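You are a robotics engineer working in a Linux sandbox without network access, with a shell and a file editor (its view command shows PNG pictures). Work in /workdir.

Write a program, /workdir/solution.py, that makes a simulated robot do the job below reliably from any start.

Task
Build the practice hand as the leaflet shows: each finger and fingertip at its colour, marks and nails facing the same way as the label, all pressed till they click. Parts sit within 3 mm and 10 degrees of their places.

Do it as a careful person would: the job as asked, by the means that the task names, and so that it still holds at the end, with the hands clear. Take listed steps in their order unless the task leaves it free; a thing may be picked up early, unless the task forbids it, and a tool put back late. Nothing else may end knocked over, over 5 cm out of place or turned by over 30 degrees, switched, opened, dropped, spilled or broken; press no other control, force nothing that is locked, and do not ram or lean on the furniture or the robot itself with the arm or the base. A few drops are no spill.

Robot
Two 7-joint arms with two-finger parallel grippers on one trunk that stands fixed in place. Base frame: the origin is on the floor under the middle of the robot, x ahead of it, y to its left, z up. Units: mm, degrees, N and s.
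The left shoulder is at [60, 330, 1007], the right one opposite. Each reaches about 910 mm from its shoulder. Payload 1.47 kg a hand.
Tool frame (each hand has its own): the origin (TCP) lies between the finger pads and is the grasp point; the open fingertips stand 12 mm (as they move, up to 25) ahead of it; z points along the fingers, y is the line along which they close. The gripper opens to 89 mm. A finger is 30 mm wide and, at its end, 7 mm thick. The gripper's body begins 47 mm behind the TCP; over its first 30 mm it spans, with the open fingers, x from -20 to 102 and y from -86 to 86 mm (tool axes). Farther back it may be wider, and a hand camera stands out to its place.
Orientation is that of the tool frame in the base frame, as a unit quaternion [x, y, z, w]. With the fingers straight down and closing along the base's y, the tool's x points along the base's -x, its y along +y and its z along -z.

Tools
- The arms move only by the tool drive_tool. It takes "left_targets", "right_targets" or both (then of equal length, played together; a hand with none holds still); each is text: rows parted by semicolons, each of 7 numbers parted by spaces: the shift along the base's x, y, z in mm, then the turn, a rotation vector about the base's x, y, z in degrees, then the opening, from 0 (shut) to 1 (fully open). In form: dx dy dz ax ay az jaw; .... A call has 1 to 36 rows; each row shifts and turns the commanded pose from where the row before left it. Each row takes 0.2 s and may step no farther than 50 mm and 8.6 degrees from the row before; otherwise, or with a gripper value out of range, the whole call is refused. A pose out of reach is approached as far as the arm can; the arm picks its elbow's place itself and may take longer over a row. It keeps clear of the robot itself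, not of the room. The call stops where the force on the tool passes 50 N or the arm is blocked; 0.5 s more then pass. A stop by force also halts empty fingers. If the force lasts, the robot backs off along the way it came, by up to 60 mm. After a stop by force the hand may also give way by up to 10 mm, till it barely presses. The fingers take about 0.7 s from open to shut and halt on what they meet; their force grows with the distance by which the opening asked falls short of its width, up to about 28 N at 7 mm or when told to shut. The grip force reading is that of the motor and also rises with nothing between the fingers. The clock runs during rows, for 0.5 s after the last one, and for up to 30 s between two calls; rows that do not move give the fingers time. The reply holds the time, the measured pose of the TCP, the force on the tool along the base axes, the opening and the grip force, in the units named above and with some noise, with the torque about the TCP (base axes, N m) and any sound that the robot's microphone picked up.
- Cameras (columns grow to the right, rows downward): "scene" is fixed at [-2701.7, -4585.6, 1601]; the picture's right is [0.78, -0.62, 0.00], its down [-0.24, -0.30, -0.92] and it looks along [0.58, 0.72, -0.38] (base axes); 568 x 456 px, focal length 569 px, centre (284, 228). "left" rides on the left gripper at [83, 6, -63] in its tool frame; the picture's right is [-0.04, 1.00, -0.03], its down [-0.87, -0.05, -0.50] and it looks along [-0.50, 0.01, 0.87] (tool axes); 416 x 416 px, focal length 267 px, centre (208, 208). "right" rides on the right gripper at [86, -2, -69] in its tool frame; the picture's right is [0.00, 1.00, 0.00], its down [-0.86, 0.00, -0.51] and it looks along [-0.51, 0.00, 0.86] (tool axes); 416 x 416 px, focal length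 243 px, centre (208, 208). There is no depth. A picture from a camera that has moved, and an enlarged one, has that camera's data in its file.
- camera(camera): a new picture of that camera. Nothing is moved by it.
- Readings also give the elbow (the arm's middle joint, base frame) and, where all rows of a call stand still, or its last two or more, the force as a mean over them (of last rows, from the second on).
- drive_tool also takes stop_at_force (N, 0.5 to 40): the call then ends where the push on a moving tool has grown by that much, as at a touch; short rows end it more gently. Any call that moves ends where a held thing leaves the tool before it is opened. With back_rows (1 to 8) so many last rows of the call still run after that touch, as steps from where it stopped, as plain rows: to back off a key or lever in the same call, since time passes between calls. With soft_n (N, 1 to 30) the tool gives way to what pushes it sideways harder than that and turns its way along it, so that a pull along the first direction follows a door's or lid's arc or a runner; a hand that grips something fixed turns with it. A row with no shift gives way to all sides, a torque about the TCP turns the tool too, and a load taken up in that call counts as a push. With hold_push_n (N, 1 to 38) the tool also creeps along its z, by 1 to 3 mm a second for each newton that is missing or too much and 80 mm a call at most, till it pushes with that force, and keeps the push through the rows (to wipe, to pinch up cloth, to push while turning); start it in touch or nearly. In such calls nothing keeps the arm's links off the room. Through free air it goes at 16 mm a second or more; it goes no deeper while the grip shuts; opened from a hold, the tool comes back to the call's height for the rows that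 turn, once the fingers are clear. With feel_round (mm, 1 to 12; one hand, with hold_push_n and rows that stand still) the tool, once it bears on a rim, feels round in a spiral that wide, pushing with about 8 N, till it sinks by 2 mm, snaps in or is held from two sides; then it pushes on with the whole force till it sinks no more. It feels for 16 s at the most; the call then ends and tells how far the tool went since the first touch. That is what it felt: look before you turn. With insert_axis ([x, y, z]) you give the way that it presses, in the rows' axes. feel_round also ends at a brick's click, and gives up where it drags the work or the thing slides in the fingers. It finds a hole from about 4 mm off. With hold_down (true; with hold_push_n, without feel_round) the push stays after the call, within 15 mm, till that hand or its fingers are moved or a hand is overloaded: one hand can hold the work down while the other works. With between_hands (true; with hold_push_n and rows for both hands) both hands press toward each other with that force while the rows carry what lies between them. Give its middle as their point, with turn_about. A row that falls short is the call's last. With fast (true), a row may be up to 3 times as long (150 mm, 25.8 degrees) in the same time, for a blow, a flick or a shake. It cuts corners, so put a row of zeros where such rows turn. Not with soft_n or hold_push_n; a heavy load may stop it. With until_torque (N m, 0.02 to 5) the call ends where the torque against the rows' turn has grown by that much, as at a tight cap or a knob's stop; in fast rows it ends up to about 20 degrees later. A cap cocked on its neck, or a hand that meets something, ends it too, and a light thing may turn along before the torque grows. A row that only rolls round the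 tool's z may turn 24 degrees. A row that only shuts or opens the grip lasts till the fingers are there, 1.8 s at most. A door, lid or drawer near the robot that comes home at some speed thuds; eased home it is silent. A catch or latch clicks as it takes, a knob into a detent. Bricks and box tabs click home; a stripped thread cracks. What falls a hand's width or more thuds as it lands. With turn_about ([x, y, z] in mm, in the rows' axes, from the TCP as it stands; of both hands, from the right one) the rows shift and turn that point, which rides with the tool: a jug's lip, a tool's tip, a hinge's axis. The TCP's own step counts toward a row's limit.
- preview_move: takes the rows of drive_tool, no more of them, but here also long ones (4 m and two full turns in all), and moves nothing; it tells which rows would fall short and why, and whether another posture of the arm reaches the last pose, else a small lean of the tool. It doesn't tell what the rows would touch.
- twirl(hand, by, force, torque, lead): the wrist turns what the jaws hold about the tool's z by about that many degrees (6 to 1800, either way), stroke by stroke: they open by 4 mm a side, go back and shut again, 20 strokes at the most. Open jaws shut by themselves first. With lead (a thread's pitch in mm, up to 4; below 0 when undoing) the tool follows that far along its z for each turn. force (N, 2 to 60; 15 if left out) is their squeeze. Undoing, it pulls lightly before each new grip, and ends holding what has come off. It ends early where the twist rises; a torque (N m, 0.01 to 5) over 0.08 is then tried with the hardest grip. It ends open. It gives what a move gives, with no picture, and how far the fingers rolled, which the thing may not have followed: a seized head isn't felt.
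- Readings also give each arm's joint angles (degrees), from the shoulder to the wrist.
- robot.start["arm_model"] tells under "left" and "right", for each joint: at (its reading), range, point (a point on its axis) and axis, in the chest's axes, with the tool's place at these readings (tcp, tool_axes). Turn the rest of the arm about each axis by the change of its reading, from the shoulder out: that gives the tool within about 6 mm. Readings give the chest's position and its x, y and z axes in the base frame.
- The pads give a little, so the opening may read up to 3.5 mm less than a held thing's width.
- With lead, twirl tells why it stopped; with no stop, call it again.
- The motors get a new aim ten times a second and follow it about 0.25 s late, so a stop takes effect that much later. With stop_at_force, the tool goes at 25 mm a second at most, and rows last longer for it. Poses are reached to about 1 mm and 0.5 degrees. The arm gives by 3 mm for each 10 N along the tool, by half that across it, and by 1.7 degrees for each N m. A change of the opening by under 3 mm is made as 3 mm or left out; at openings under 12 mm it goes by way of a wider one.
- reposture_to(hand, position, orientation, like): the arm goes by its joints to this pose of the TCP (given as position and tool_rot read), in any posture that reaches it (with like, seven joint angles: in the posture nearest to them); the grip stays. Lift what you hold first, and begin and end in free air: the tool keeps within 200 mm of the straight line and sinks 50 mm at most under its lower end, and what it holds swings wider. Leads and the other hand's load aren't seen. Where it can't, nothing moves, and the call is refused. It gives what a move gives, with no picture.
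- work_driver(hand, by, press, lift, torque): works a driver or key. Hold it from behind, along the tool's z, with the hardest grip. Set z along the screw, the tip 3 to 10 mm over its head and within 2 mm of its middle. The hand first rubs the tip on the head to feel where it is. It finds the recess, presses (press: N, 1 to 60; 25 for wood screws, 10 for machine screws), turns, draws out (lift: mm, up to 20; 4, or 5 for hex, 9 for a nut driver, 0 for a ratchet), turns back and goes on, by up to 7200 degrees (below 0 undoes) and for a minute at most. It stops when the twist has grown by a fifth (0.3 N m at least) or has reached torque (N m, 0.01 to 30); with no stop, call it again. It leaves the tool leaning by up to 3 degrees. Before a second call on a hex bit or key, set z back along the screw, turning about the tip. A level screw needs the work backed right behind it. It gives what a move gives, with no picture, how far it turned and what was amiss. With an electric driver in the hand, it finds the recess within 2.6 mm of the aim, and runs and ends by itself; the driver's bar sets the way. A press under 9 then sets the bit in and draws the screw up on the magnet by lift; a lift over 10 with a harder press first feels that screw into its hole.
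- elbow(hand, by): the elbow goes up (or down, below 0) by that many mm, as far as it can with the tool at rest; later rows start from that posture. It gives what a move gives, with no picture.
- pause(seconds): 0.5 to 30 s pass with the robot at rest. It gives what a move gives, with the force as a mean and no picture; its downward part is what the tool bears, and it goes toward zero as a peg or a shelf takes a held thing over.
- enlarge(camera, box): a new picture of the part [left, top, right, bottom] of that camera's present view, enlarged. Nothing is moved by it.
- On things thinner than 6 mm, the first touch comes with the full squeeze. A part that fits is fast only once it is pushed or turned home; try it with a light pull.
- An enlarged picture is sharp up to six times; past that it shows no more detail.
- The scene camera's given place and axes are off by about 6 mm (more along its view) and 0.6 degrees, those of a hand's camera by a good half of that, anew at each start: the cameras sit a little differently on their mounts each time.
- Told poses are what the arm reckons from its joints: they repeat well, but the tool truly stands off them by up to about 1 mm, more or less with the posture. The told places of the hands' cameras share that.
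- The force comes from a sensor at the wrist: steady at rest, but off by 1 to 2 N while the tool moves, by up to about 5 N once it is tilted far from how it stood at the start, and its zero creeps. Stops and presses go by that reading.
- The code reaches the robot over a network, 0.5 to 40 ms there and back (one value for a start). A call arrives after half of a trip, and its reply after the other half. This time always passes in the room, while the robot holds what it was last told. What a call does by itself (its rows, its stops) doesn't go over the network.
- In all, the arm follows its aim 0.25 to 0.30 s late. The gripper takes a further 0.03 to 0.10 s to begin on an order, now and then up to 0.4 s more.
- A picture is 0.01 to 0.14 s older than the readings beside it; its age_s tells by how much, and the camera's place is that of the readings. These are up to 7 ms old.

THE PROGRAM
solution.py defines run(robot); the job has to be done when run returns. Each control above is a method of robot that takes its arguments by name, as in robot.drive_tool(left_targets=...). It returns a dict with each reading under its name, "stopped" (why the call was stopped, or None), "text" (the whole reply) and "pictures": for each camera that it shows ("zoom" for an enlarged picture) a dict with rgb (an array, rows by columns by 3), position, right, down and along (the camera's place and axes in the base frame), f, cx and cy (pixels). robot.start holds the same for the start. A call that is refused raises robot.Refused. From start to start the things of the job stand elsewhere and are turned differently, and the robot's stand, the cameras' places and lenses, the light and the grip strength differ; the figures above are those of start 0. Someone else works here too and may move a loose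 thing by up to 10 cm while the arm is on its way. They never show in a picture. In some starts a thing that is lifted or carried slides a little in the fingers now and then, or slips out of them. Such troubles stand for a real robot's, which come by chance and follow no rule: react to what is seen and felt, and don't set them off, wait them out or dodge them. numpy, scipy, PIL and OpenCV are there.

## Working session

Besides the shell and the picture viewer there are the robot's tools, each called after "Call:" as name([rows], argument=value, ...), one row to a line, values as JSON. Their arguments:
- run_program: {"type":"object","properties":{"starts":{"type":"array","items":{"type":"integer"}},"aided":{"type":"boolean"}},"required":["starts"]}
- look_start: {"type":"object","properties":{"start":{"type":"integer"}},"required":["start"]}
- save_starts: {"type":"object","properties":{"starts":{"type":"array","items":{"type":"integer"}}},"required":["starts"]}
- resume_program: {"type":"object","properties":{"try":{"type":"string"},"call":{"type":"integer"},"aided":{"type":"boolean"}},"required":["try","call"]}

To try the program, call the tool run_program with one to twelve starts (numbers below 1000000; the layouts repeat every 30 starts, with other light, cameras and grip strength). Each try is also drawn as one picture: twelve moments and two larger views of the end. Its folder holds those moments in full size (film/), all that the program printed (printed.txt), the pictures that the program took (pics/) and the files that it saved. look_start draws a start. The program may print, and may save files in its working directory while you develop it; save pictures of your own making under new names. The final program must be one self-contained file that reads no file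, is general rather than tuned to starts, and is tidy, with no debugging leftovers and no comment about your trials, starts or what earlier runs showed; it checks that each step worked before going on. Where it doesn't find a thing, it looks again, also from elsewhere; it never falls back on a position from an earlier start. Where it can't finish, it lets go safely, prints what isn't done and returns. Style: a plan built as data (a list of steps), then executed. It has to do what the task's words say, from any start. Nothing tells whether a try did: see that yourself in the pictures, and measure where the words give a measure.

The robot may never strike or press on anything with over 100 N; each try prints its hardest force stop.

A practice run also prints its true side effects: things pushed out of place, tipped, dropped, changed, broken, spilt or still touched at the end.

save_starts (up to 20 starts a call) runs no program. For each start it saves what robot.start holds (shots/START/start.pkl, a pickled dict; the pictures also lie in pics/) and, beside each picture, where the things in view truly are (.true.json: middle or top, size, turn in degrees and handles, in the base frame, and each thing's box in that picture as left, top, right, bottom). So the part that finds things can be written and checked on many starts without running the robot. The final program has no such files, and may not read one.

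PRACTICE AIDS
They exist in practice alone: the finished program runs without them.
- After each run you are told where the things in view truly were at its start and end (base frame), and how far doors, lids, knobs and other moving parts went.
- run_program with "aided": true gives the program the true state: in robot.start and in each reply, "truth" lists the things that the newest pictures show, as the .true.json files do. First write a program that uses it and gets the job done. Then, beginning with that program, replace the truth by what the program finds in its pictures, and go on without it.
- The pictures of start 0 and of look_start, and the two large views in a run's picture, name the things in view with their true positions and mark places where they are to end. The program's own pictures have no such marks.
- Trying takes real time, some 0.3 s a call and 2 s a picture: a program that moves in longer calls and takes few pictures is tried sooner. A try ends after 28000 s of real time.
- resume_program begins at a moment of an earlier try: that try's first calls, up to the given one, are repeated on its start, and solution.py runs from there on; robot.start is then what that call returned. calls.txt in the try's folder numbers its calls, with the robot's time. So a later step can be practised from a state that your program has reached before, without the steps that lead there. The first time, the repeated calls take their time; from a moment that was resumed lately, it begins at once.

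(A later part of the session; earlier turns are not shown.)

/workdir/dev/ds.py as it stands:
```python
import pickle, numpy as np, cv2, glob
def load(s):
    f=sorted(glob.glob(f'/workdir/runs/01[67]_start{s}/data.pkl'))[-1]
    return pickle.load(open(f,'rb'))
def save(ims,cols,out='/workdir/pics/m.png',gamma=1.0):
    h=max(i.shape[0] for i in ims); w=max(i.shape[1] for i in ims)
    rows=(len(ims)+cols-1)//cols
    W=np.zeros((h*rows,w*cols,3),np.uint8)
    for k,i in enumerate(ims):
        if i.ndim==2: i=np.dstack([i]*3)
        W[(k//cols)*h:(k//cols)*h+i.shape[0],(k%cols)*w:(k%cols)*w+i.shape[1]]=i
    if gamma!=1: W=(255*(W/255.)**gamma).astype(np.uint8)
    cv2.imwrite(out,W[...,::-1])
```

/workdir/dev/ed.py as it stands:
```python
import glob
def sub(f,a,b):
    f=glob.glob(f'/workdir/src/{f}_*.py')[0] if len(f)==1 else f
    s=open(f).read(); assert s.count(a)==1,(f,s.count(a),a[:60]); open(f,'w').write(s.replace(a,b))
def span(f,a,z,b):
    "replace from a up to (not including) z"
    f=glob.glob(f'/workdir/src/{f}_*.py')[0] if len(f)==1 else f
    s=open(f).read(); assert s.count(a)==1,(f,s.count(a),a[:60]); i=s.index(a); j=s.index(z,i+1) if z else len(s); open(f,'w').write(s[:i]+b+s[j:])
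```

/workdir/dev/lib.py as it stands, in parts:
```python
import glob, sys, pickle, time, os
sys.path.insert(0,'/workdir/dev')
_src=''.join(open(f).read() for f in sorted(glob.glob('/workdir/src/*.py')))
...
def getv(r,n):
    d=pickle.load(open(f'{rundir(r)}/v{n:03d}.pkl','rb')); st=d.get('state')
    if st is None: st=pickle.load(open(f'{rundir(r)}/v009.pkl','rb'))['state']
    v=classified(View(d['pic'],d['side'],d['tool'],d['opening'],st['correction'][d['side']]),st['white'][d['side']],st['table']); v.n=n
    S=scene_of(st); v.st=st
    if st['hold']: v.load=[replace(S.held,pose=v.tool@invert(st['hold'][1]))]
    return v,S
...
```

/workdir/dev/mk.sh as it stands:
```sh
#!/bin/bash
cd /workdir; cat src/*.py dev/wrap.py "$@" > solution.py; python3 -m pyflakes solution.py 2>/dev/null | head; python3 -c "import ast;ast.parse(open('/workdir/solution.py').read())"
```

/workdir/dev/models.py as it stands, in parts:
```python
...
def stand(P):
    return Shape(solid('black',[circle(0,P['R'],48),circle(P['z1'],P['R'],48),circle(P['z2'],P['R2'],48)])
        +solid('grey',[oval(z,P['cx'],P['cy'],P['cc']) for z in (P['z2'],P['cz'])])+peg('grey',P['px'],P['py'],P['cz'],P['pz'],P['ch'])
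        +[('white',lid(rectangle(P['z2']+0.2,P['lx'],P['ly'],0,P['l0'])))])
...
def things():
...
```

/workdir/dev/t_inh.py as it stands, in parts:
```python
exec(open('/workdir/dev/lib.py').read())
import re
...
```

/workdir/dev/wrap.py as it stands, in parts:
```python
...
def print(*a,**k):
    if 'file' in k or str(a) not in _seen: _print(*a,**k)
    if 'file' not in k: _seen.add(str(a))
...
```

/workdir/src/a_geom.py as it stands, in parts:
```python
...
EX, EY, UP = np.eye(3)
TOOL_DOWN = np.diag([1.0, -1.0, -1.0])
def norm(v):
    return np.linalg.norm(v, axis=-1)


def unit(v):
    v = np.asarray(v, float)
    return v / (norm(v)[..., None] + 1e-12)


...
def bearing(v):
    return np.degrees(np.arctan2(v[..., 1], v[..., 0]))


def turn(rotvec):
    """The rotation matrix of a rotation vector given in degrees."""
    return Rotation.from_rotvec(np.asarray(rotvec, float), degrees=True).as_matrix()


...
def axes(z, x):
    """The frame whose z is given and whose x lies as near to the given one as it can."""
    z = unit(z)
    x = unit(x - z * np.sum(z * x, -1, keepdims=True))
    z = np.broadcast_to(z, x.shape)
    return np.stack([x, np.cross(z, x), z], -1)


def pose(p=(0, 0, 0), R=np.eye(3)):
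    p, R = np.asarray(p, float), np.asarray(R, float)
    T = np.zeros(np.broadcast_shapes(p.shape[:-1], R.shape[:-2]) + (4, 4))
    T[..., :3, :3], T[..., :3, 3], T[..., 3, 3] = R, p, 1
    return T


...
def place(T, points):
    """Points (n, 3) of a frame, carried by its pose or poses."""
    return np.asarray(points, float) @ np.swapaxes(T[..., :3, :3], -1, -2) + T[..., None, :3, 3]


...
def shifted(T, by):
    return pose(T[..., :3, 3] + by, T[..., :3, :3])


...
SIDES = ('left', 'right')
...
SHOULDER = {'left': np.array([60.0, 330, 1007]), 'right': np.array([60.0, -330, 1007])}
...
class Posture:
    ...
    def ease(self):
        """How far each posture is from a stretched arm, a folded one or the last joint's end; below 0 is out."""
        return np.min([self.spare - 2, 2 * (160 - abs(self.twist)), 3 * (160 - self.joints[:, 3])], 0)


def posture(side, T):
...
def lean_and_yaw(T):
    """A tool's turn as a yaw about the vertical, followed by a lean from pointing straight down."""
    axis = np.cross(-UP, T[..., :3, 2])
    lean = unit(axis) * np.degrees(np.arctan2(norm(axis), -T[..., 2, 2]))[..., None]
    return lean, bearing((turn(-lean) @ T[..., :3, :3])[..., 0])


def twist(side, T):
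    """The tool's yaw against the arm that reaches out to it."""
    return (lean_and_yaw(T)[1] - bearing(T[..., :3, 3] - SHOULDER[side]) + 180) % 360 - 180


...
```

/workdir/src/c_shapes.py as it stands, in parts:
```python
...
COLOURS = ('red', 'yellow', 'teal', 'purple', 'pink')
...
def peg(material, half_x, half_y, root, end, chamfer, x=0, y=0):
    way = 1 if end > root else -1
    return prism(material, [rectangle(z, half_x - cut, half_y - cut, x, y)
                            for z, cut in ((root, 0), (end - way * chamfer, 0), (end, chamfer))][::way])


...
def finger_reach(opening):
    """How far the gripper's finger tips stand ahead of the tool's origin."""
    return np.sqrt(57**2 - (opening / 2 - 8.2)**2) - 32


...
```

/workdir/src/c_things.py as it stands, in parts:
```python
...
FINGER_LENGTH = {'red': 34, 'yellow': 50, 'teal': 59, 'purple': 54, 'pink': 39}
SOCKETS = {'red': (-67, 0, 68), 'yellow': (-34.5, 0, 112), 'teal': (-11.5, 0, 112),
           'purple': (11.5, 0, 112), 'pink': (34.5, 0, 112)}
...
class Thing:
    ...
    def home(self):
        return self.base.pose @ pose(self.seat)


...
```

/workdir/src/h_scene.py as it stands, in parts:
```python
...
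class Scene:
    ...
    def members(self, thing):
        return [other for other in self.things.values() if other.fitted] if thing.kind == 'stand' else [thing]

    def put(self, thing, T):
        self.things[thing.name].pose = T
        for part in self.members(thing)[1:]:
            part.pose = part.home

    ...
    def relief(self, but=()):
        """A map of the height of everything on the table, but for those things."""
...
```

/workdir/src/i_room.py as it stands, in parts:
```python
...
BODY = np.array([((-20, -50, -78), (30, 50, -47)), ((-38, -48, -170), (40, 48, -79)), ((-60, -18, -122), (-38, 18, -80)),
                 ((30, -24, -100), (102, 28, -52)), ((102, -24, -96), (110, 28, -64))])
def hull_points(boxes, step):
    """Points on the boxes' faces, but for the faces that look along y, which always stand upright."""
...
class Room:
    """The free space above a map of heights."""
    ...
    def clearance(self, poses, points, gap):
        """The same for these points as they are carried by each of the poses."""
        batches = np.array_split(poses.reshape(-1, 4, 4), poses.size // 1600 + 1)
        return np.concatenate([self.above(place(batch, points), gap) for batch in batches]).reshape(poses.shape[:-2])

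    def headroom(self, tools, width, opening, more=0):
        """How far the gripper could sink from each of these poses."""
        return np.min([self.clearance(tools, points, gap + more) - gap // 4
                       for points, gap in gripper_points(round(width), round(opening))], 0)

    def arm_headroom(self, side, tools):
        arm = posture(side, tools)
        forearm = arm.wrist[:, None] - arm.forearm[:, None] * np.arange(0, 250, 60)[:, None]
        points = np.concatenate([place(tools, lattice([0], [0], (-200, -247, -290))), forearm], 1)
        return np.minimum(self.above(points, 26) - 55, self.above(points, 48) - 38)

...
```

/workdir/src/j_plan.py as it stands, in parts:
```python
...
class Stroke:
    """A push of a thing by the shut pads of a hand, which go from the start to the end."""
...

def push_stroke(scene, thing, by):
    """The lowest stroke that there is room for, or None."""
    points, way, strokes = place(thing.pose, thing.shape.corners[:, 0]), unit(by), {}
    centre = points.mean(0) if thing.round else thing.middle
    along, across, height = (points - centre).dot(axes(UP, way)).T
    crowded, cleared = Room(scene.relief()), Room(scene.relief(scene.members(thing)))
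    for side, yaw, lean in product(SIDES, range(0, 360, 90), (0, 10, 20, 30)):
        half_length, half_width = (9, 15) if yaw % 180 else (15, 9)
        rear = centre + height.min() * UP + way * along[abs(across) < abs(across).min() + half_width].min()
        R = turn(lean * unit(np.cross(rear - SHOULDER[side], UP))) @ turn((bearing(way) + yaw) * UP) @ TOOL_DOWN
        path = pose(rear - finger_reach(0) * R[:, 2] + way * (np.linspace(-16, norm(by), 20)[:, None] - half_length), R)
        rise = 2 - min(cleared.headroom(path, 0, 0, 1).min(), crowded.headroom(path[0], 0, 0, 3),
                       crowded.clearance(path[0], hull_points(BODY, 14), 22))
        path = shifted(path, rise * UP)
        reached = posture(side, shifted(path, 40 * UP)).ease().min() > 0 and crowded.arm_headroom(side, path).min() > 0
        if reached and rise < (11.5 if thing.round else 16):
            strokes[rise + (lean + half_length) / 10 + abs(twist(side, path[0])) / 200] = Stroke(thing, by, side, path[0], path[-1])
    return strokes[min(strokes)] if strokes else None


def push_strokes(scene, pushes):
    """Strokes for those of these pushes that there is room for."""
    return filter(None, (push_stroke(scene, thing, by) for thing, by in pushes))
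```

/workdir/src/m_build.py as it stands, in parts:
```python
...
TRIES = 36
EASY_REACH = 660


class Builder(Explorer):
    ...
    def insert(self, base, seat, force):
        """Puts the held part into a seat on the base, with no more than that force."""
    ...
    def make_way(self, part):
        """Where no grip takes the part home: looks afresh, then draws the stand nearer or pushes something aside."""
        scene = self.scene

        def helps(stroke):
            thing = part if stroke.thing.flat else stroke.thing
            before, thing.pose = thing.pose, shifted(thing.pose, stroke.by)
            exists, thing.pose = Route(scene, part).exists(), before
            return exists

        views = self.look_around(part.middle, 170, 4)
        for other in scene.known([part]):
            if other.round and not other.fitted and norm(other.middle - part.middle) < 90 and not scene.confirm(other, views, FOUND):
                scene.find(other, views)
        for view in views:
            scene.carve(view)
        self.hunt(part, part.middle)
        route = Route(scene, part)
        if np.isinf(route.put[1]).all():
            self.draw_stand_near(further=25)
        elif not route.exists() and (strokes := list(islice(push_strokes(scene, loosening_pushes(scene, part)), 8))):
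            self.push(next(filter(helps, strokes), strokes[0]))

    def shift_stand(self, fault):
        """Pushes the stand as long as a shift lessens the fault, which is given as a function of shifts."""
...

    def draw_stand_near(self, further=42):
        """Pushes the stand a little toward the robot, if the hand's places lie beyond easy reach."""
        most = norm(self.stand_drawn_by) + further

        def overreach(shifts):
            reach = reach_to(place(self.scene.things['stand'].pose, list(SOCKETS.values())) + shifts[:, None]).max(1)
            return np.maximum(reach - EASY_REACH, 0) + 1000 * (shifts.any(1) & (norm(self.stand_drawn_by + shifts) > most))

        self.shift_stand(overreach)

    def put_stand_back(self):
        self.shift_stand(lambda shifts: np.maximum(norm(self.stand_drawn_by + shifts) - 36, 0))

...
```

```bash
cd /workdir && cat > /tmp/e5.py <<'E'
import sys; sys.path.insert(0,'/workdir/dev')
from ed import *
span('j','def push_stroke(','def push_strokes','''def push_stroke(scene, thing, by):
    """The lowest stroke that there is room for, or None. The bare stand is pushed by its peg."""
    points, way, strokes = place(thing.pose, thing.shape.corners[:, 0]), unit(by), {}
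    centre = points.mean(0) if thing.round else thing.middle
    if scene.members(thing) == [scene.things['stand']]:
        points = points[points[:, 2] > scene.things['palm'].home[2, 3]]
        points = np.vstack([points, points - 18 * UP])
    along, across, height = (points - centre).dot(axes(UP, way)).T
    crowded, cleared = Room(scene.relief()), Room(scene.relief(scene.members(thing)))
    for side, yaw, lean in product(SIDES, range(0, 360, 90), (0, 10, 20, 30)):
        R = turn(lean * unit(np.cross(centre - SHOULDER[side], UP))) @ turn((bearing(way) + yaw) * UP) @ TOOL_DOWN
        half_length, half_width = (8, 15) if yaw % 180 else (15, 8)
        met = (along - (height - height.min()) * (R[:, 2] @ way) / R[2, 2])[abs(across) < abs(across).min() + half_width].min()
        touching = centre + height.min() * UP + way * (met - half_length) - finger_reach(0) * R[:, 2]
        path = pose(touching + way * np.linspace(-16, norm(by), 20)[:, None], R)
        rise = 2 - min(cleared.headroom(path, 0, 0, 1).min(), crowded.headroom(path[0], 0, 0, 3),
                       crowded.clearance(path[0], hull_points(BODY, 14), 22), 0)
        path = shifted(path, rise * UP)
        reached = posture(side, shifted(path, 40 * UP)).ease().min() > 0 and crowded.arm_headroom(side, path).min() > 0
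        if reached and rise < (11.5 if thing.round else 16):
            strokes[rise + (lean + half_length) / 10 + abs(twist(side, path[0])) / 200] = Stroke(thing, by, side, path[0], path[-1])
    return strokes[min(strokes)] if strokes else None


''')
span('m','    def draw_stand_near','    def put_stand_back','''    def spare_reach(self, shifts):
        """How much reach is left over the farthest fingertip's place, for each of these shifts of the stand."""
        tops = place(self.scene.things['palm'].home, [SOCKETS[colour] + (FINGER_LENGTH[colour] + 45) * UP for colour in COLOURS])
        tools = pose(tops + shifts[:, None], TOOL_DOWN)
        return np.max([posture(side, tools).spare for side in SIDES], 0).reshape(len(shifts), -1).min(1)

    def draw_stand_near(self, least_spare=5):
        """Pushes the stand toward the robot: a little for ease, and further only to have that much reach to spare."""
        def fault(shifts):
            spare, drawn = self.spare_reach(shifts), norm(self.stand_drawn_by + shifts)
            return np.maximum([15 - spare, 6 * (least_spare - spare), 2 * (drawn - 38)], 0).sum(0)

        self.shift_stand(fault)

''')
sub('m','self.draw_stand_near(further=25)','self.draw_stand_near(self.spare_reach(np.zeros((1, 3)))[0] + 15)')
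sub('m','EASY_REACH = 660\n','')
E
python3 /tmp/e5.py; cat > /tmp/t.py <<'E'
import sys; sys.path.insert(0,'/workdir/dev')
exec(open('/workdir/dev/lib.py').read())
for run in ('74','45','68','46','42','43','48'):
    r='034_start'+run
    v,S=getv(r,15); B=Builder.__new__(Builder); B.scene=S; B.stand_drawn_by=np.zeros(3)
    def push(k):
        print('   ',k.by,k.side,k.start[:3,3]-[0,0,S.table+25],norm(lean_and_yaw(k.start)[0]).round()); S.put(k.thing,shifted(k.thing.pose,k.by)); return k.by
    B.push=push; print(run,S.things['stand'].middle,B.spare_reach(np.zeros((1,3)))); B.draw_stand_near(); print('  ->',B.spare_reach(np.zeros((1,3))),norm(B.stand_drawn_by))
    for t in S.things.values():
        if t.base: t.fitted=True; t.pose=t.home
    B.put_stand_back(); print('  back',norm(B.stand_drawn_by))
E
OMP_NUM_THREADS=1 python3 /tmp/t.py
```

```text
74 [662.78  -7.75 790.11] [-5.62]
    [-21.45 -18.     0.  ] left [688.96  14.22  29.05] 0.0
  -> [17.02] 27.999999999999996
  back 27.999999999999996
45 [659.26 126.79 789.53] [0.42]
    [-15.04   5.47   0.  ] left [693.36 114.37  28.63] 0.0
  -> [15.79] 15.999999999999998
  back 15.999999999999998
68 [668.23 118.07 777.16] [29.73]
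  -> [29.73] 0.0
  back 0.0
46 [682.54 227.93 791.7 ] [18.24]
  -> [18.24] 0.0
  back 0.0
42 [640.31 283.11 775.69] [84.27]
  -> [84.27] 0.0
  back 0.0
43 [650.65 -27.76 778.29] [14.49]
  -> [14.49] 0.0
  back 0.0
48 [645.93 115.07 792.38] [47.63]
  -> [47.63] 0.0
  back 0.0
```

```bash
cd /workdir && sed -i 's/getv(r,15)/getv(r,14)/' /tmp/t.py && OMP_NUM_THREADS=1 python3 /tmp/t.py | head -16; dev/mk.sh; rm -f runs/02*/v*.pkl; df -h /workdir | tail -1
```

```text
74 [697.82   0.57 790.11] [-36.49]
    [-43.33  -7.64   0.  ] left [728.87   8.65  28.68] 10.0
    [-3.76  1.37  0.  ] right [689.06 -19.65  29.05] 0.0
  -> [5.05] 47.50622003624496
    [11.82  2.08  0.  ] right [562.46 -22.65   3.18] 10.0
  back 35.520451902654855
45 [696.56 113.07 789.53] [-37.87]
    [-41.35  15.05   0.  ] left [730.66 100.66  28.63] 0.0
  -> [4.52] 44.0
    [ 7.52 -2.74  0.  ] left [562.93 161.43   2.3 ] 30.0
  back 36.00000000000001
68 [683.21 113.79 777.16] [15.28]
  -> [15.28] 0.0
  back 0.0
46 [682.54 227.93 791.7 ] [18.24]
  -> [18.24] 0.0
/dev/vda        252G  5.4G   76G   7% /
```

Call:
run_program(starts=[75,104,90,91,92,97,99,100,101,109,106,107], aided=true)

```text
start 75: the program ran to its end; ended at 1373 s after 517 calls; force stops 0; side effects: none; picture: runs/035_start75/film.png
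truly, at the start (base frame, mm): practice hand stand middle [695.0, 114.0, 789.0], turned 165.0 degrees; plastic palm middle [644.0, 419.0, 789.0], turned -53.0 degrees; plastic thumb middle [779.0, -83.0, 775.0], turned 145.0 degrees; plastic index finger middle [720.0, -14.0, 781.0], turned -3.0 degrees; plastic long finger middle [703.0, -229.0, 813.0], turned 93.0 degrees; plastic ring finger middle [696.0, -79.0, 811.0], turned -87.0 degrees; plastic little finger middle [734.0, -159.0, 781.0], turned -140.0 degrees; red fingertip middle [617.0, -22.0, 780.0], turned 54.0 degrees; yellow fingertip middle [654.0, -204.0, 780.0], turned 62.0 degrees; teal fingertip middle [585.0, -130.0, 780.0], turned -83.0 degrees; purple fingertip middle [607.0, -201.0, 790.0], turned 96.0 degrees; pink fingertip middle [631.0, -58.0, 780.0], turned 123.0 degrees; pink parts board middle [658.0, -131.0, 776.0], turned -87.0 degrees; grey parts board middle [690.0, 359.0, 775.0], turned -98.0 degrees
truly, at the end (base frame, mm): practice hand stand middle [651.0, 139.0, 789.0], turned 159.0 degrees; plastic palm middle [666.0, 134.0, 846.0], turned 159.0 degrees; plastic index finger middle [683.0, 127.0, 926.0], turned 161.0 degrees; plastic long finger middle [662.0, 135.0, 930.0], turned 160.0 degrees; plastic little finger middle [734.0, -159.0, 781.0], turned -140.0 degrees; red fingertip middle [617.0, -22.0, 780.0], turned 54.0 degrees; yellow fingertip middle [654.0, -203.0, 780.0], turned 62.0 degrees; teal fingertip middle [585.0, -130.0, 780.0], turned -83.0 degrees; purple fingertip middle [607.0, -201.0, 790.0], turned 96.0 degrees; pink fingertip middle [631.0, -58.0, 780.0], turned 123.0 degrees
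truly, parts that move: acetone pump slides from 0 (shut) to 8 (open) mm: -0 at the start, -0 to -0 on the way, -0 at the end
red finger: there was no room to take it
red finger: it did not click
Stopped: the red finger is nowhere to be seen. Not done: fit part red finger, fit part pink finger, fit part purple finger, fit part teal tip, fit part yellow tip, fit part red tip, fit part pink tip, fit part purple tip, put stand back, inspect
real 1422s cpu 160s 271MB

start 104: the program ran to its end; ended at 5699 s after 2203 calls; force stops 0; side effects: none; picture: runs/035_start104/film.png
truly, at the start (base frame, mm): practice hand stand middle [698.0, 1.0, 790.0], turned -69.0 degrees; plastic palm middle [749.0, 256.0, 790.0], turned -111.0 degrees; plastic thumb middle [533.0, -321.0, 782.0], turned 65.0 degrees; plastic index finger middle [627.0, -120.0, 782.0], turned 130.0 degrees; plastic long finger middle [632.0, -329.0, 814.0], turned -101.0 degrees; plastic ring finger middle [661.0, -181.0, 812.0], turned 88.0 degrees; plastic little finger middle [687.0, -226.0, 782.0], turned -47.0 degrees; red fingertip middle [547.0, -191.0, 781.0], turned -27.0 degrees; yellow fingertip middle [561.0, -130.0, 781.0], turned -69.0 degrees; teal fingertip middle [605.0, -207.0, 781.0], turned -106.0 degrees; purple fingertip middle [537.0, -238.0, 781.0], turned -142.0 degrees; pink fingertip middle [587.0, -261.0, 781.0], turned -152.0 degrees; pink parts board middle [612.0, -223.0, 777.0], turned -101.0 degrees
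truly, at the end (base frame, mm): practice hand stand middle [648.0, -3.0, 790.0], turned -78.0 degrees; plastic palm middle [645.0, 12.0, 847.0], turned -78.0 degrees; plastic index finger middle [641.0, 30.0, 927.0], turned -78.0 degrees; plastic ring finger middle [651.0, -15.0, 929.0], turned -77.0 degrees; plastic little finger middle [656.0, -37.0, 922.0], turned -76.0 degrees; red fingertip middle [633.0, 63.0, 912.0], turned -78.0 degrees; yellow fingertip middle [640.0, 31.0, 971.0], turned -82.0 degrees; teal fingertip middle [645.0, 8.0, 980.0], turned -72.0 degrees; purple fingertip middle [734.0, -246.0, 785.0], turned -129.0 degrees; pink fingertip middle [655.0, -37.0, 960.0], turned -75.0 degrees
purple tip: it does not keep still
Stopped: the purple tip would not go home. Not done: fit part purple tip, put stand back, inspect
real 4588s cpu 648s 267MB

start 90: the program ran to its end; ended at 1911 s after 710 calls; force stops 0; side effects: none; picture: runs/035_start90/film.png
truly, at the start (base frame, mm): practice hand stand middle [629.0, 219.0, 780.0], turned 90.0 degrees; plastic palm middle [688.0, 431.0, 779.0], turned -30.0 degrees; plastic thumb middle [564.0, 17.0, 771.0], turned -12.0 degrees; plastic index finger middle [645.0, 23.0, 771.0], turned -11.0 degrees; plastic long finger middle [658.0, -174.0, 803.0], turned -78.0 degrees; plastic ring finger middle [673.0, -19.0, 801.0], turned -80.0 degrees; plastic little finger middle [636.0, -43.0, 771.0], turned 144.0 degrees; red fingertip middle [599.0, -85.0, 780.0], turned 99.0 degrees; yellow fingertip middle [607.0, 4.0, 771.0], turned 18.0 degrees; teal fingertip middle [566.0, -137.0, 771.0], turned -15.0 degrees; purple fingertip middle [587.0, -102.0, 771.0],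 turned 153.0 degrees; pink fingertip middle [576.0, -47.0, 780.0], turned 83.0 degrees; pink parts board middle [636.0, -71.0, 766.0], turned -88.0 degrees; grey parts board middle [625.0, 433.0, 766.0], turned -65.0 degrees
truly, at the end (base frame, mm): practice hand stand middle [631.0, 218.0, 780.0], turned 94.0 degrees; plastic palm middle [632.0, 202.0, 837.0], turned 94.0 degrees; plastic thumb middle [636.0, 151.0, 864.0], turned 95.0 degrees; plastic index finger middle [633.0, 183.0, 916.0], turned 94.0 degrees; plastic long finger middle [631.0, 206.0, 921.0], turned 95.0 degrees; plastic ring finger middle [630.0, 229.0, 918.0], turned 95.0 degrees; plastic little finger middle [628.0, 252.0, 911.0], turned 93.0 degrees; red fingertip middle [636.0, 150.0, 901.0], turned 93.0 degrees; yellow fingertip middle [633.0, 183.0, 961.0], turned 95.0 degrees; teal fingertip middle [632.0, 206.0, 970.0], turned 94.0 degrees; purple fingertip middle [630.0, 230.0, 965.0], turned 94.0 degrees; pink fingertip middle [628.0, 252.0, 950.0], turned 94.0 degrees
yellow finger: there was no room to take it
teal tip: the teal tip is no longer in the grip
red tip: the red tip is no longer in the grip
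purple tip: it does not keep still
The teal finger clicked, but it does not look right in its place.
The purple finger clicked, but it does not look right in its place.
real 2162s cpu 395s 299MB

start 91: the program ran to its end; ended at 1548 s after 608 calls; force stops 0; side effects: gel brush was pushed out of place; gel brush was pushed out of place; gel brush was pushed out of place; picture: runs/035_start91/film.png
truly, at the start (base frame, mm): practice hand stand middle [607.0, 75.0, 785.0], turned -157.0 degrees; plastic palm middle [572.0, 364.0, 784.0], turned -26.0 degrees; plastic thumb middle [515.0, -56.0, 776.0], turned 49.0 degrees; plastic index finger middle [657.0, -77.0, 776.0], turned -9.0 degrees; plastic long finger middle [643.0, -268.0, 809.0], turned -85.0 degrees; plastic ring finger middle [630.0, -119.0, 806.0], turned -92.0 degrees; plastic little finger middle [664.0, -154.0, 776.0], turned -151.0 degrees; red fingertip middle [583.0, -125.0, 776.0], turned 158.0 degrees; yellow fingertip middle [577.0, -291.0, 776.0], turned -130.0 degrees; teal fingertip middle [608.0, -264.0, 776.0], turned 124.0 degrees; purple fingertip middle [594.0, -85.0, 776.0], turned -1.0 degrees; pink fingertip middle [475.0, -227.0, 770.0], turned -177.0 degrees; pink parts board middle [594.0, -172.0, 771.0], turned -85.0 degrees; grey parts board middle [619.0, 306.0, 771.0], turned -87.0 degrees; gel brush middle [731.0, -47.0, 766.0], turned -89.0 degrees; gel brush middle [763.0, -32.0, 766.0], turned -89.0 degrees
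truly, at the end (base frame, mm): practice hand stand middle [607.0, 75.0, 785.0], turned -156.0 degrees; plastic palm middle [622.0, 81.0, 842.0], turned -156.0 degrees; plastic thumb middle [668.0, 102.0, 869.0], turned -154.0 degrees; plastic index finger middle [639.0, 89.0, 921.0], turned -156.0 degrees; plastic long finger middle [618.0, 80.0, 926.0], turned -155.0 degrees; plastic ring finger middle [597.0, 70.0, 923.0], turned -154.0 degrees; plastic little finger middle [576.0, 61.0, 916.0], turned -156.0 degrees; red fingertip middle [668.0, 103.0, 906.0], turned -154.0 degrees; yellow fingertip middle [639.0, 90.0, 966.0], turned -156.0 degrees; teal fingertip middle [617.0, 80.0, 975.0], turned -155.0 degrees; purple fingertip middle [596.0, 70.0, 970.0], turned -155.0 degrees; pink fingertip middle [576.0, 62.0, 955.0], turned -156.0 degrees; practice hand leaflet middle [580.0, 650.0, 894.0], turned -90.0 degrees
truly, parts that move: acetone pump slides from 0 (shut) to 8 (open) mm: -0 at the start, -0 to -0 on the way, -0 at the end
palm: the palm is no longer in the grip
yellow finger: the pads met something on their way down
real 1758s cpu 237s 267MB

start 92: the program ran to its end; ended at 1488 s after 587 calls; force stops 1, the hardest at 56 N; side effects: none; picture: runs/035_start92/film.png
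truly, at the start (base frame, mm): practice hand stand middle [635.0, 9.0, 792.0], turned -111.0 degrees; plastic palm middle [665.0, 180.0, 831.0], turned 109.0 degrees; plastic thumb middle [729.0, -315.0, 782.0], turned 42.0 degrees; plastic index finger middle [687.0, -157.0, 812.0], turned 87.0 degrees; plastic long finger middle [690.0, -107.0, 816.0], turned 87.0 degrees; plastic ring finger middle [678.0, -307.0, 814.0], turned -88.0 degrees; plastic little finger middle [684.0, -207.0, 806.0], turned -93.0 degrees; red fingertip middle [609.0, -170.0, 793.0], turned 93.0 degrees; yellow fingertip middle [662.0, -383.0, 777.0], turned -84.0 degrees; teal fingertip middle [566.0, -182.0, 783.0], turned -65.0 degrees; purple fingertip middle [573.0, -256.0, 783.0], turned -164.0 degrees; pink fingertip middle [575.0, -126.0, 783.0], turned -146.0 degrees; pink parts board middle [644.0, -205.0, 779.0], turned -93.0 degrees
truly, at the end (base frame, mm): practice hand stand middle [676.0, -37.0, 796.0], turned 10.0 degrees; plastic palm middle [661.0, -36.0, 853.0], turned 10.0 degrees; plastic thumb middle [611.0, -43.0, 881.0], turned 11.0 degrees; plastic long finger middle [665.0, -30.0, 937.0], turned 9.0 degrees; plastic ring finger middle [688.0, -26.0, 934.0], turned 10.0 degrees; plastic little finger middle [711.0, -22.0, 926.0], turned 7.0 degrees; red fingertip middle [611.0, -41.0, 917.0], turned 10.0 degrees; yellow fingertip middle [642.0, -31.0, 977.0], turned 9.0 degrees; teal fingertip middle [666.0, -26.0, 986.0], turned 8.0 degrees; purple fingertip middle [590.0, -244.0, 783.0], turned -174.0 degrees; pink fingertip middle [678.0, -144.0, 783.0], turned -88.0 degrees
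truly, parts that move: acetone pump slides from 0 (shut) to 8 (open) mm: -0 at the start, -0 to -0 on the way, -0 at the end
yellow finger: it has shifted in the grip
pink tip: the pads met something on their way down
Stopped: the pink tip is nowhere to be seen. Not done: fit part pink tip, fit part purple tip, put stand back, inspect
real 1625s cpu 189s 263MB

start 97: the program ran to its end; ended at 1662 s after 651 calls; force stops 0; side effects: none; picture: runs/035_start97/film.png
truly, at the start (base frame, mm): practice hand stand middle [618.0, 196.0, 781.0], turned -68.0 degrees; plastic palm middle [530.0, 466.0, 781.0], turned -148.0 degrees; plastic thumb middle [717.0, -146.0, 773.0], turned -29.0 degrees; plastic index finger middle [674.0, 91.0, 773.0], turned -166.0 degrees; plastic ring finger middle [660.0, 27.0, 803.0], turned -79.0 degrees; red fingertip middle [609.0, 24.0, 772.0], turned 146.0 degrees; teal fingertip middle [548.0, 40.0, 772.0], turned 163.0 degrees; purple fingertip middle [568.0, -8.0, 772.0], turned 121.0 degrees; grey parts board middle [556.0, 407.0, 767.0], turned -69.0 degrees; gel brush middle [721.0, 141.0, 763.0], turned -85.0 degrees; pink parts board middle [630.0, -30.0, 768.0], turned -79.0 degrees; practice nail middle [667.0, 442.0, 770.0], turned -91.0 degrees
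truly, at the end (base frame, mm): practice hand stand middle [618.0, 197.0, 781.0], turned -65.0 degrees; plastic palm middle [612.0, 212.0, 839.0], turned -65.0 degrees; plastic thumb middle [590.0, 258.0, 866.0], turned -68.0 degrees; plastic index finger middle [604.0, 229.0, 918.0], turned -66.0 degrees; plastic long finger middle [613.0, 208.0, 923.0], turned -66.0 degrees; plastic ring finger middle [623.0, 187.0, 920.0], turned -64.0 degrees; plastic little finger middle [633.0, 166.0, 913.0], turned -65.0 degrees; red fingertip middle [590.0, 258.0, 902.0], turned -68.0 degrees; yellow fingertip middle [603.0, 229.0, 962.0], turned -66.0 degrees; teal fingertip middle [613.0, 208.0, 971.0], turned -66.0 degrees; purple fingertip middle [623.0, 186.0, 966.0], turned -64.0 degrees; pink fingertip middle [632.0, 166.0, 951.0], turned -66.0 degrees; grey parts board middle [556.0, 407.0, 768.0], turned -69.0 degrees
truly, parts that move: pink curing lamp sixty second button slides from 0 (shut) to 3 (open) mm: -0 at the start, -0 to -0 on the way, -0 at the end; acetone pump slides from 0 (shut) to 8 (open) mm: -0 at the start, -0 to -0 on the way, -0 at the end
palm: it would not go in
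red finger: it has shifted in the grip
real 1919s cpu 242s 259MB

start 99: the program ran to its end; ended at 1205 s after 484 calls; force stops 0; side effects: none; picture: runs/035_start99/film.png
truly, at the start (base frame, mm): practice hand stand middle [529.0, 186.0, 784.0], turned -31.0 degrees; plastic palm middle [488.0, 408.0, 782.0], turned -41.0 degrees; plastic thumb middle [551.0, -21.0, 776.0], turned -73.0 degrees; plastic index finger middle [657.0, 62.0, 804.0], turned -97.0 degrees; plastic long finger middle [632.0, -137.0, 808.0], turned -97.0 degrees; plastic ring finger middle [651.0, 12.0, 806.0], turned -97.0 degrees; plastic little finger middle [672.0, -64.0, 776.0], turned 154.0 degrees; red fingertip middle [531.0, -103.0, 775.0], turned 55.0 degrees; yellow fingertip middle [559.0, 82.0, 775.0], turned -148.0 degrees; teal fingertip middle [620.0, 28.0, 775.0], turned -55.0 degrees; purple fingertip middle [535.0, -69.0, 785.0], turned -116.0 degrees; pink fingertip middle [507.0, -52.0, 770.0], turned -14.0 degrees; pink parts board middle [605.0, -33.0, 771.0], turned -97.0 degrees; grey parts board middle [575.0, 389.0, 770.0], turned -85.0 degrees; gel brush middle [696.0, 185.0, 766.0], turned -101.0 degrees; practice nail middle [692.0, 360.0, 772.0], turned -91.0 degrees
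truly, at the end (base frame, mm): practice hand stand middle [529.0, 186.0, 784.0], turned -31.0 degrees; plastic palm middle [515.0, 194.0, 841.0], turned -31.0 degrees; plastic thumb middle [472.0, 221.0, 869.0], turned -31.0 degrees; plastic index finger middle [499.0, 204.0, 921.0], turned -32.0 degrees; plastic long finger middle [519.0, 192.0, 925.0], turned -32.0 degrees; plastic ring finger middle [539.0, 180.0, 923.0], turned -31.0 degrees; plastic little finger middle [558.0, 168.0, 915.0], turned -30.0 degrees; red fingertip middle [471.0, 221.0, 905.0], turned -31.0 degrees; yellow fingertip middle [499.0, 204.0, 965.0], turned -32.0 degrees; teal fingertip middle [519.0, 192.0, 974.0], turned -33.0 degrees; purple fingertip middle [539.0, 179.0, 969.0], turned -30.0 degrees; pink fingertip middle [559.0, 168.0, 954.0], turned -30.0 degrees; grey parts board middle [575.0, 389.0, 770.0], turned -85.0 degrees
real 1505s cpu 199s 251MB

start 100: the program ran to its end; ended at 1525 s after 589 calls; force stops 0; side effects: none; picture: runs/035_start100/film.png
truly, at the start (base frame, mm): practice hand stand middle [711.0, 72.0, 792.0], turned -80.0 degrees; plastic palm middle [736.0, 368.0, 791.0], turned 15.0 degrees; plastic thumb middle [635.0, -180.0, 783.0], turned 108.0 degrees; plastic index finger middle [691.0, -72.0, 811.0], turned -89.0 degrees; plastic long finger middle [695.0, -272.0, 816.0], turned 91.0 degrees; plastic ring finger middle [692.0, -122.0, 813.0], turned -98.0 degrees; plastic little finger middle [787.0, -111.0, 777.0], turned 32.0 degrees; red fingertip middle [596.0, -90.0, 783.0], turned 127.0 degrees; yellow fingertip middle [600.0, -305.0, 783.0], turned 11.0 degrees; teal fingertip middle [648.0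, -91.0, 783.0], turned 137.0 degrees; purple fingertip middle [539.0, -248.0, 777.0], turned 57.0 degrees; pink fingertip middle [565.0, -179.0, 783.0], turned -114.0 degrees; grey parts board middle [711.0, 326.0, 778.0], turned -158.0 degrees; pink parts board middle [653.0, -173.0, 778.0], turned -89.0 degrees
truly, at the end (base frame, mm): practice hand stand middle [671.0, 87.0, 792.0], turned -89.0 degrees; plastic palm middle [671.0, 103.0, 849.0], turned -89.0 degrees; plastic thumb middle [670.0, 154.0, 876.0], turned -90.0 degrees; plastic index finger middle [671.0, 121.0, 928.0], turned -90.0 degrees; plastic long finger middle [671.0, 98.0, 933.0], turned -90.0 degrees; plastic ring finger middle [672.0, 75.0, 930.0], turned -86.0 degrees; plastic little finger middle [672.0, 52.0, 923.0], turned -86.0 degrees; red fingertip middle [670.0, 154.0, 913.0], turned -91.0 degrees; yellow fingertip middle [670.0, 122.0, 973.0], turned -89.0 degrees; teal fingertip middle [671.0, 98.0, 982.0], turned -89.0 degrees; purple fingertip middle [671.0, 75.0, 977.0], turned -88.0 degrees; pink fingertip middle [672.0, 53.0, 962.0], turned -87.0 degrees
truly, parts that move: acetone pump slides from 0 (shut) to 8 (open) mm: -0 at the start, -0 to -0 on the way, -0 at the end
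teal tip: it has shifted in the grip
real 1762s cpu 241s 255MB

start 101: the program ran to its end; ended at 1446 s after 575 calls; force stops 0; side effects: none; picture: runs/035_start101/film.png
truly, at the start (base frame, mm): practice hand stand middle [514.0, 237.0, 773.0], turned -88.0 degrees; plastic palm middle [527.0, 455.0, 812.0], turned 87.0 degrees; plastic thumb middle [663.0, -15.0, 765.0], turned -9.0 degrees; plastic index finger middle [541.0, 108.0, 765.0], turned 17.0 degrees; plastic long finger middle [654.0, -84.0, 797.0], turned -70.0 degrees; plastic ring finger middle [603.0, 57.0, 795.0], turned 117.0 degrees; plastic little finger middle [585.0, -30.0, 765.0], turned -39.0 degrees; red fingertip middle [502.0, 35.0, 774.0], turned 111.0 degrees; yellow fingertip middle [527.0, -135.0, 761.0], turned -127.0 degrees; teal fingertip middle [496.0, 101.0, 764.0], turned 62.0 degrees; purple fingertip middle [538.0, -72.0, 764.0], turned 14.0 degrees; pink fingertip middle [557.0, 5.0, 774.0], turned 123.0 degrees; pink parts board middle [583.0, -4.0, 760.0], turned -70.0 degrees; gel brush middle [692.0, 122.0, 755.0], turned -68.0 degrees; cotton pad middle [781.0, -35.0, 754.0], its own corners [[746.0, -12.0, 753.0], [755.0, -61.0, 753.0], [816.0, -57.0, 753.0], [806.0, -8.0, 753.0]], 100% lying open; acetone pump middle [867.0, -57.0, 845.0], slid to -0.0 (shut 0.0, open 8.0)
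truly, at the end (base frame, mm): practice hand stand middle [513.0, 238.0, 773.0], turned -86.0 degrees; plastic palm middle [512.0, 254.0, 830.0], turned -86.0 degrees; plastic thumb middle [508.0, 305.0, 858.0], turned -87.0 degrees; plastic index finger middle [511.0, 272.0, 910.0], turned -85.0 degrees; plastic long finger middle [513.0, 249.0, 914.0], turned -85.0 degrees; plastic ring finger middle [514.0, 227.0, 912.0], turned -85.0 degrees; plastic little finger middle [516.0, 204.0, 904.0], turned -86.0 degrees; red fingertip middle [508.0, 305.0, 894.0], turned -86.0 degrees; yellow fingertip middle [510.0, 272.0, 954.0], turned -86.0 degrees; teal fingertip middle [512.0, 250.0, 963.0], turned -87.0 degrees; purple fingertip middle [514.0, 226.0, 958.0], turned -85.0 degrees; pink fingertip middle [516.0, 204.0, 943.0], turned -87.0 degrees; grey parts board middle [562.0, 474.0, 759.0], turned -55.0 degrees
truly, parts that move: acetone pump slides from 0 (shut) to 8 (open) mm: -0 at the start, -0 to -0 on the way, -0 at the end
teal finger: it would not go in
teal finger: it has shifted in the grip
purple finger: the purple finger is no longer in the grip
purple tip: the pads met something on their way down
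real 1761s cpu 259s 250MB

start 109: the program ran to its end; ended at 1972 s after 750 calls; force stops 0; side effects: none; picture: runs/035_start109/film.png
truly, at the start (base frame, mm): practice hand stand middle [720.0, 101.0, 777.0], turned -83.0 degrees; plastic palm middle [748.0, 227.0, 816.0], turned 167.0 degrees; plastic thumb middle [633.0, -317.0, 763.0], turned -98.0 degrees; plastic index finger middle [764.0, -17.0, 766.0], turned 48.0 degrees; plastic long finger middle [710.0, -215.0, 801.0], turned 86.0 degrees; plastic ring finger middle [708.0, -65.0, 798.0], turned 91.0 degrees; plastic little finger middle [680.0, -169.0, 768.0], turned 164.0 degrees; red fingertip middle [635.0, -177.0, 768.0], turned -115.0 degrees; yellow fingertip middle [681.0, -84.0, 768.0], turned 168.0 degrees; teal fingertip middle [595.0, -77.0, 768.0], turned -119.0 degrees; purple fingertip middle [597.0, -208.0, 768.0], turned 178.0 degrees; pink fingertip middle [669.0, -31.0, 768.0], turned 62.0 degrees; grey parts board middle [691.0, 280.0, 763.0], turned -86.0 degrees; pink parts board middle [669.0, -116.0, 763.0], turned -89.0 degrees
truly, at the end (base frame, mm): practice hand stand middle [683.0, 126.0, 777.0], turned -89.0 degrees; plastic palm middle [682.0, 141.0, 834.0], turned -89.0 degrees; plastic thumb middle [682.0, 193.0, 861.0], turned -91.0 degrees; plastic index finger middle [682.0, 160.0, 913.0], turned -88.0 degrees; plastic long finger middle [682.0, 137.0, 918.0], turned -90.0 degrees; plastic ring finger middle [683.0, 114.0, 915.0], turned -89.0 degrees; plastic little finger middle [683.0, 91.0, 908.0], turned -90.0 degrees; red fingertip middle [681.0, 192.0, 898.0], turned -92.0 degrees; yellow fingertip middle [682.0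, 160.0, 958.0], turned -91.0 degrees; teal fingertip middle [682.0, 137.0, 966.0], turned -88.0 degrees; purple fingertip middle [682.0, 114.0, 961.0], turned -89.0 degrees; pink fingertip middle [683.0, 91.0, 947.0], turned -90.0 degrees
truly, parts that move: acetone pump slides from 0 (shut) to 8 (open) mm: -0 at the start, -0 to -0 on the way, -0 at the end
pink finger: there was no room to take it
red tip: it does not keep still
real 2178s cpu 322s 308MB

start 106: the program ran to its end; ended at 1805 s after 727 calls; force stops 2, the hardest at 69 N; side effects: bar file was pushed out of place; picture: runs/035_start106/film.png
truly, at the start (base frame, mm): practice hand stand middle [681.0, 228.0, 792.0], turned -27.0 degrees; plastic palm middle [635.0, 453.0, 791.0], turned 50.0 degrees; plastic thumb middle [600.0, -169.0, 777.0], turned -4.0 degrees; plastic index finger middle [631.0, 112.0, 783.0], turned 41.0 degrees; plastic long finger middle [687.0, 60.0, 816.0], turned 103.0 degrees; plastic ring finger middle [722.0, -86.0, 813.0], turned 108.0 degrees; plastic little finger middle [699.0, 12.0, 806.0], turned -83.0 degrees; red fingertip middle [607.0, 30.0, 792.0], turned 115.0 degrees; yellow fingertip middle [603.0, -46.0, 783.0], turned 94.0 degrees; teal fingertip middle [584.0, 97.0, 783.0], turned 95.0 degrees; purple fingertip middle [613.0, -89.0, 783.0], turned -128.0 degrees; pink fingertip middle [598.0, -17.0, 792.0], turned 96.0 degrees; grey parts board middle [623.0, 420.0, 778.0], turned -77.0 degrees; pink parts board middle [660.0, 2.0, 778.0], turned -77.0 degrees
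truly, at the end (base frame, mm): practice hand stand middle [681.0, 229.0, 792.0], turned -26.0 degrees; plastic palm middle [667.0, 236.0, 849.0], turned -26.0 degrees; plastic thumb middle [621.0, 259.0, 876.0], turned -30.0 degrees; plastic index finger middle [650.0, 244.0, 928.0], turned -26.0 degrees; plastic long finger middle [670.0, 234.0, 933.0], turned -26.0 degrees; plastic ring finger middle [691.0, 224.0, 930.0], turned -26.0 degrees; plastic little finger middle [712.0, 213.0, 923.0], turned -26.0 degrees; red fingertip middle [621.0, 258.0, 912.0], turned -27.0 degrees; yellow fingertip middle [650.0, 244.0, 973.0], turned -26.0 degrees; teal fingertip middle [670.0, 234.0, 981.0], turned -30.0 degrees; purple fingertip middle [691.0, 223.0, 976.0], turned -26.0 degrees; pink fingertip middle [712.0, 213.0, 961.0], turned -25.0 degrees
palm: the left arm did not get there (None)
palm: there was no room to take it
teal finger: the teal finger is no longer in the grip
purple tip: the purple tip is no longer in the grip
real 1945s cpu 263s 264MB

start 107: the program ran to its end; ended at 1529 s after 599 calls; force stops 0; side effects: none; picture: runs/035_start107/film.png
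truly, at the start (base frame, mm): practice hand stand middle [592.0, 92.0, 774.0], turned 76.0 degrees; plastic palm middle [697.0, 332.0, 774.0], turned -154.0 degrees; plastic thumb middle [564.0, -255.0, 760.0], turned -106.0 degrees; plastic index finger middle [622.0, -33.0, 766.0], turned -101.0 degrees; plastic long finger middle [716.0, -237.0, 798.0], turned 98.0 degrees; plastic ring finger middle [694.0, -88.0, 796.0], turned -82.0 degrees; plastic little finger middle [732.0, -154.0, 766.0], turned 164.0 degrees; red fingertip middle [606.0, -111.0, 765.0], turned -173.0 degrees; yellow fingertip middle [574.0, -66.0, 765.0], turned -140.0 degrees; teal fingertip middle [624.0, -182.0, 765.0], turned 83.0 degrees; purple fingertip middle [562.0, -173.0, 759.0], turned 110.0 degrees; pink fingertip middle [615.0, -229.0, 765.0], turned 138.0 degrees; pink parts board middle [662.0, -144.0, 761.0], turned -82.0 degrees
truly, at the end (base frame, mm): practice hand stand middle [602.0, 92.0, 774.0], turned 67.0 degrees; plastic palm middle [595.0, 78.0, 831.0], turned 67.0 degrees; plastic thumb middle [576.0, 31.0, 859.0], turned 71.0 degrees; plastic index finger middle [588.0, 61.0, 911.0], turned 67.0 degrees; plastic long finger middle [597.0, 82.0, 915.0], turned 66.0 degrees; plastic ring finger middle [606.0, 103.0, 913.0], turned 67.0 degrees; plastic little finger middle [615.0, 124.0, 905.0], turned 67.0 degrees; red fingertip middle [576.0, 30.0, 895.0], turned 75.0 degrees; yellow fingertip middle [589.0, 60.0, 955.0], turned 67.0 degrees; teal fingertip middle [598.0, 82.0, 964.0], turned 67.0 degrees; purple fingertip middle [607.0, 103.0, 959.0], turned 68.0 degrees; pink fingertip middle [615.0, 124.0, 944.0], turned 69.0 degrees
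teal finger: the teal finger is no longer in the grip
yellow finger: the pads met something on their way down
real 1820s cpu 250s 254MB
```

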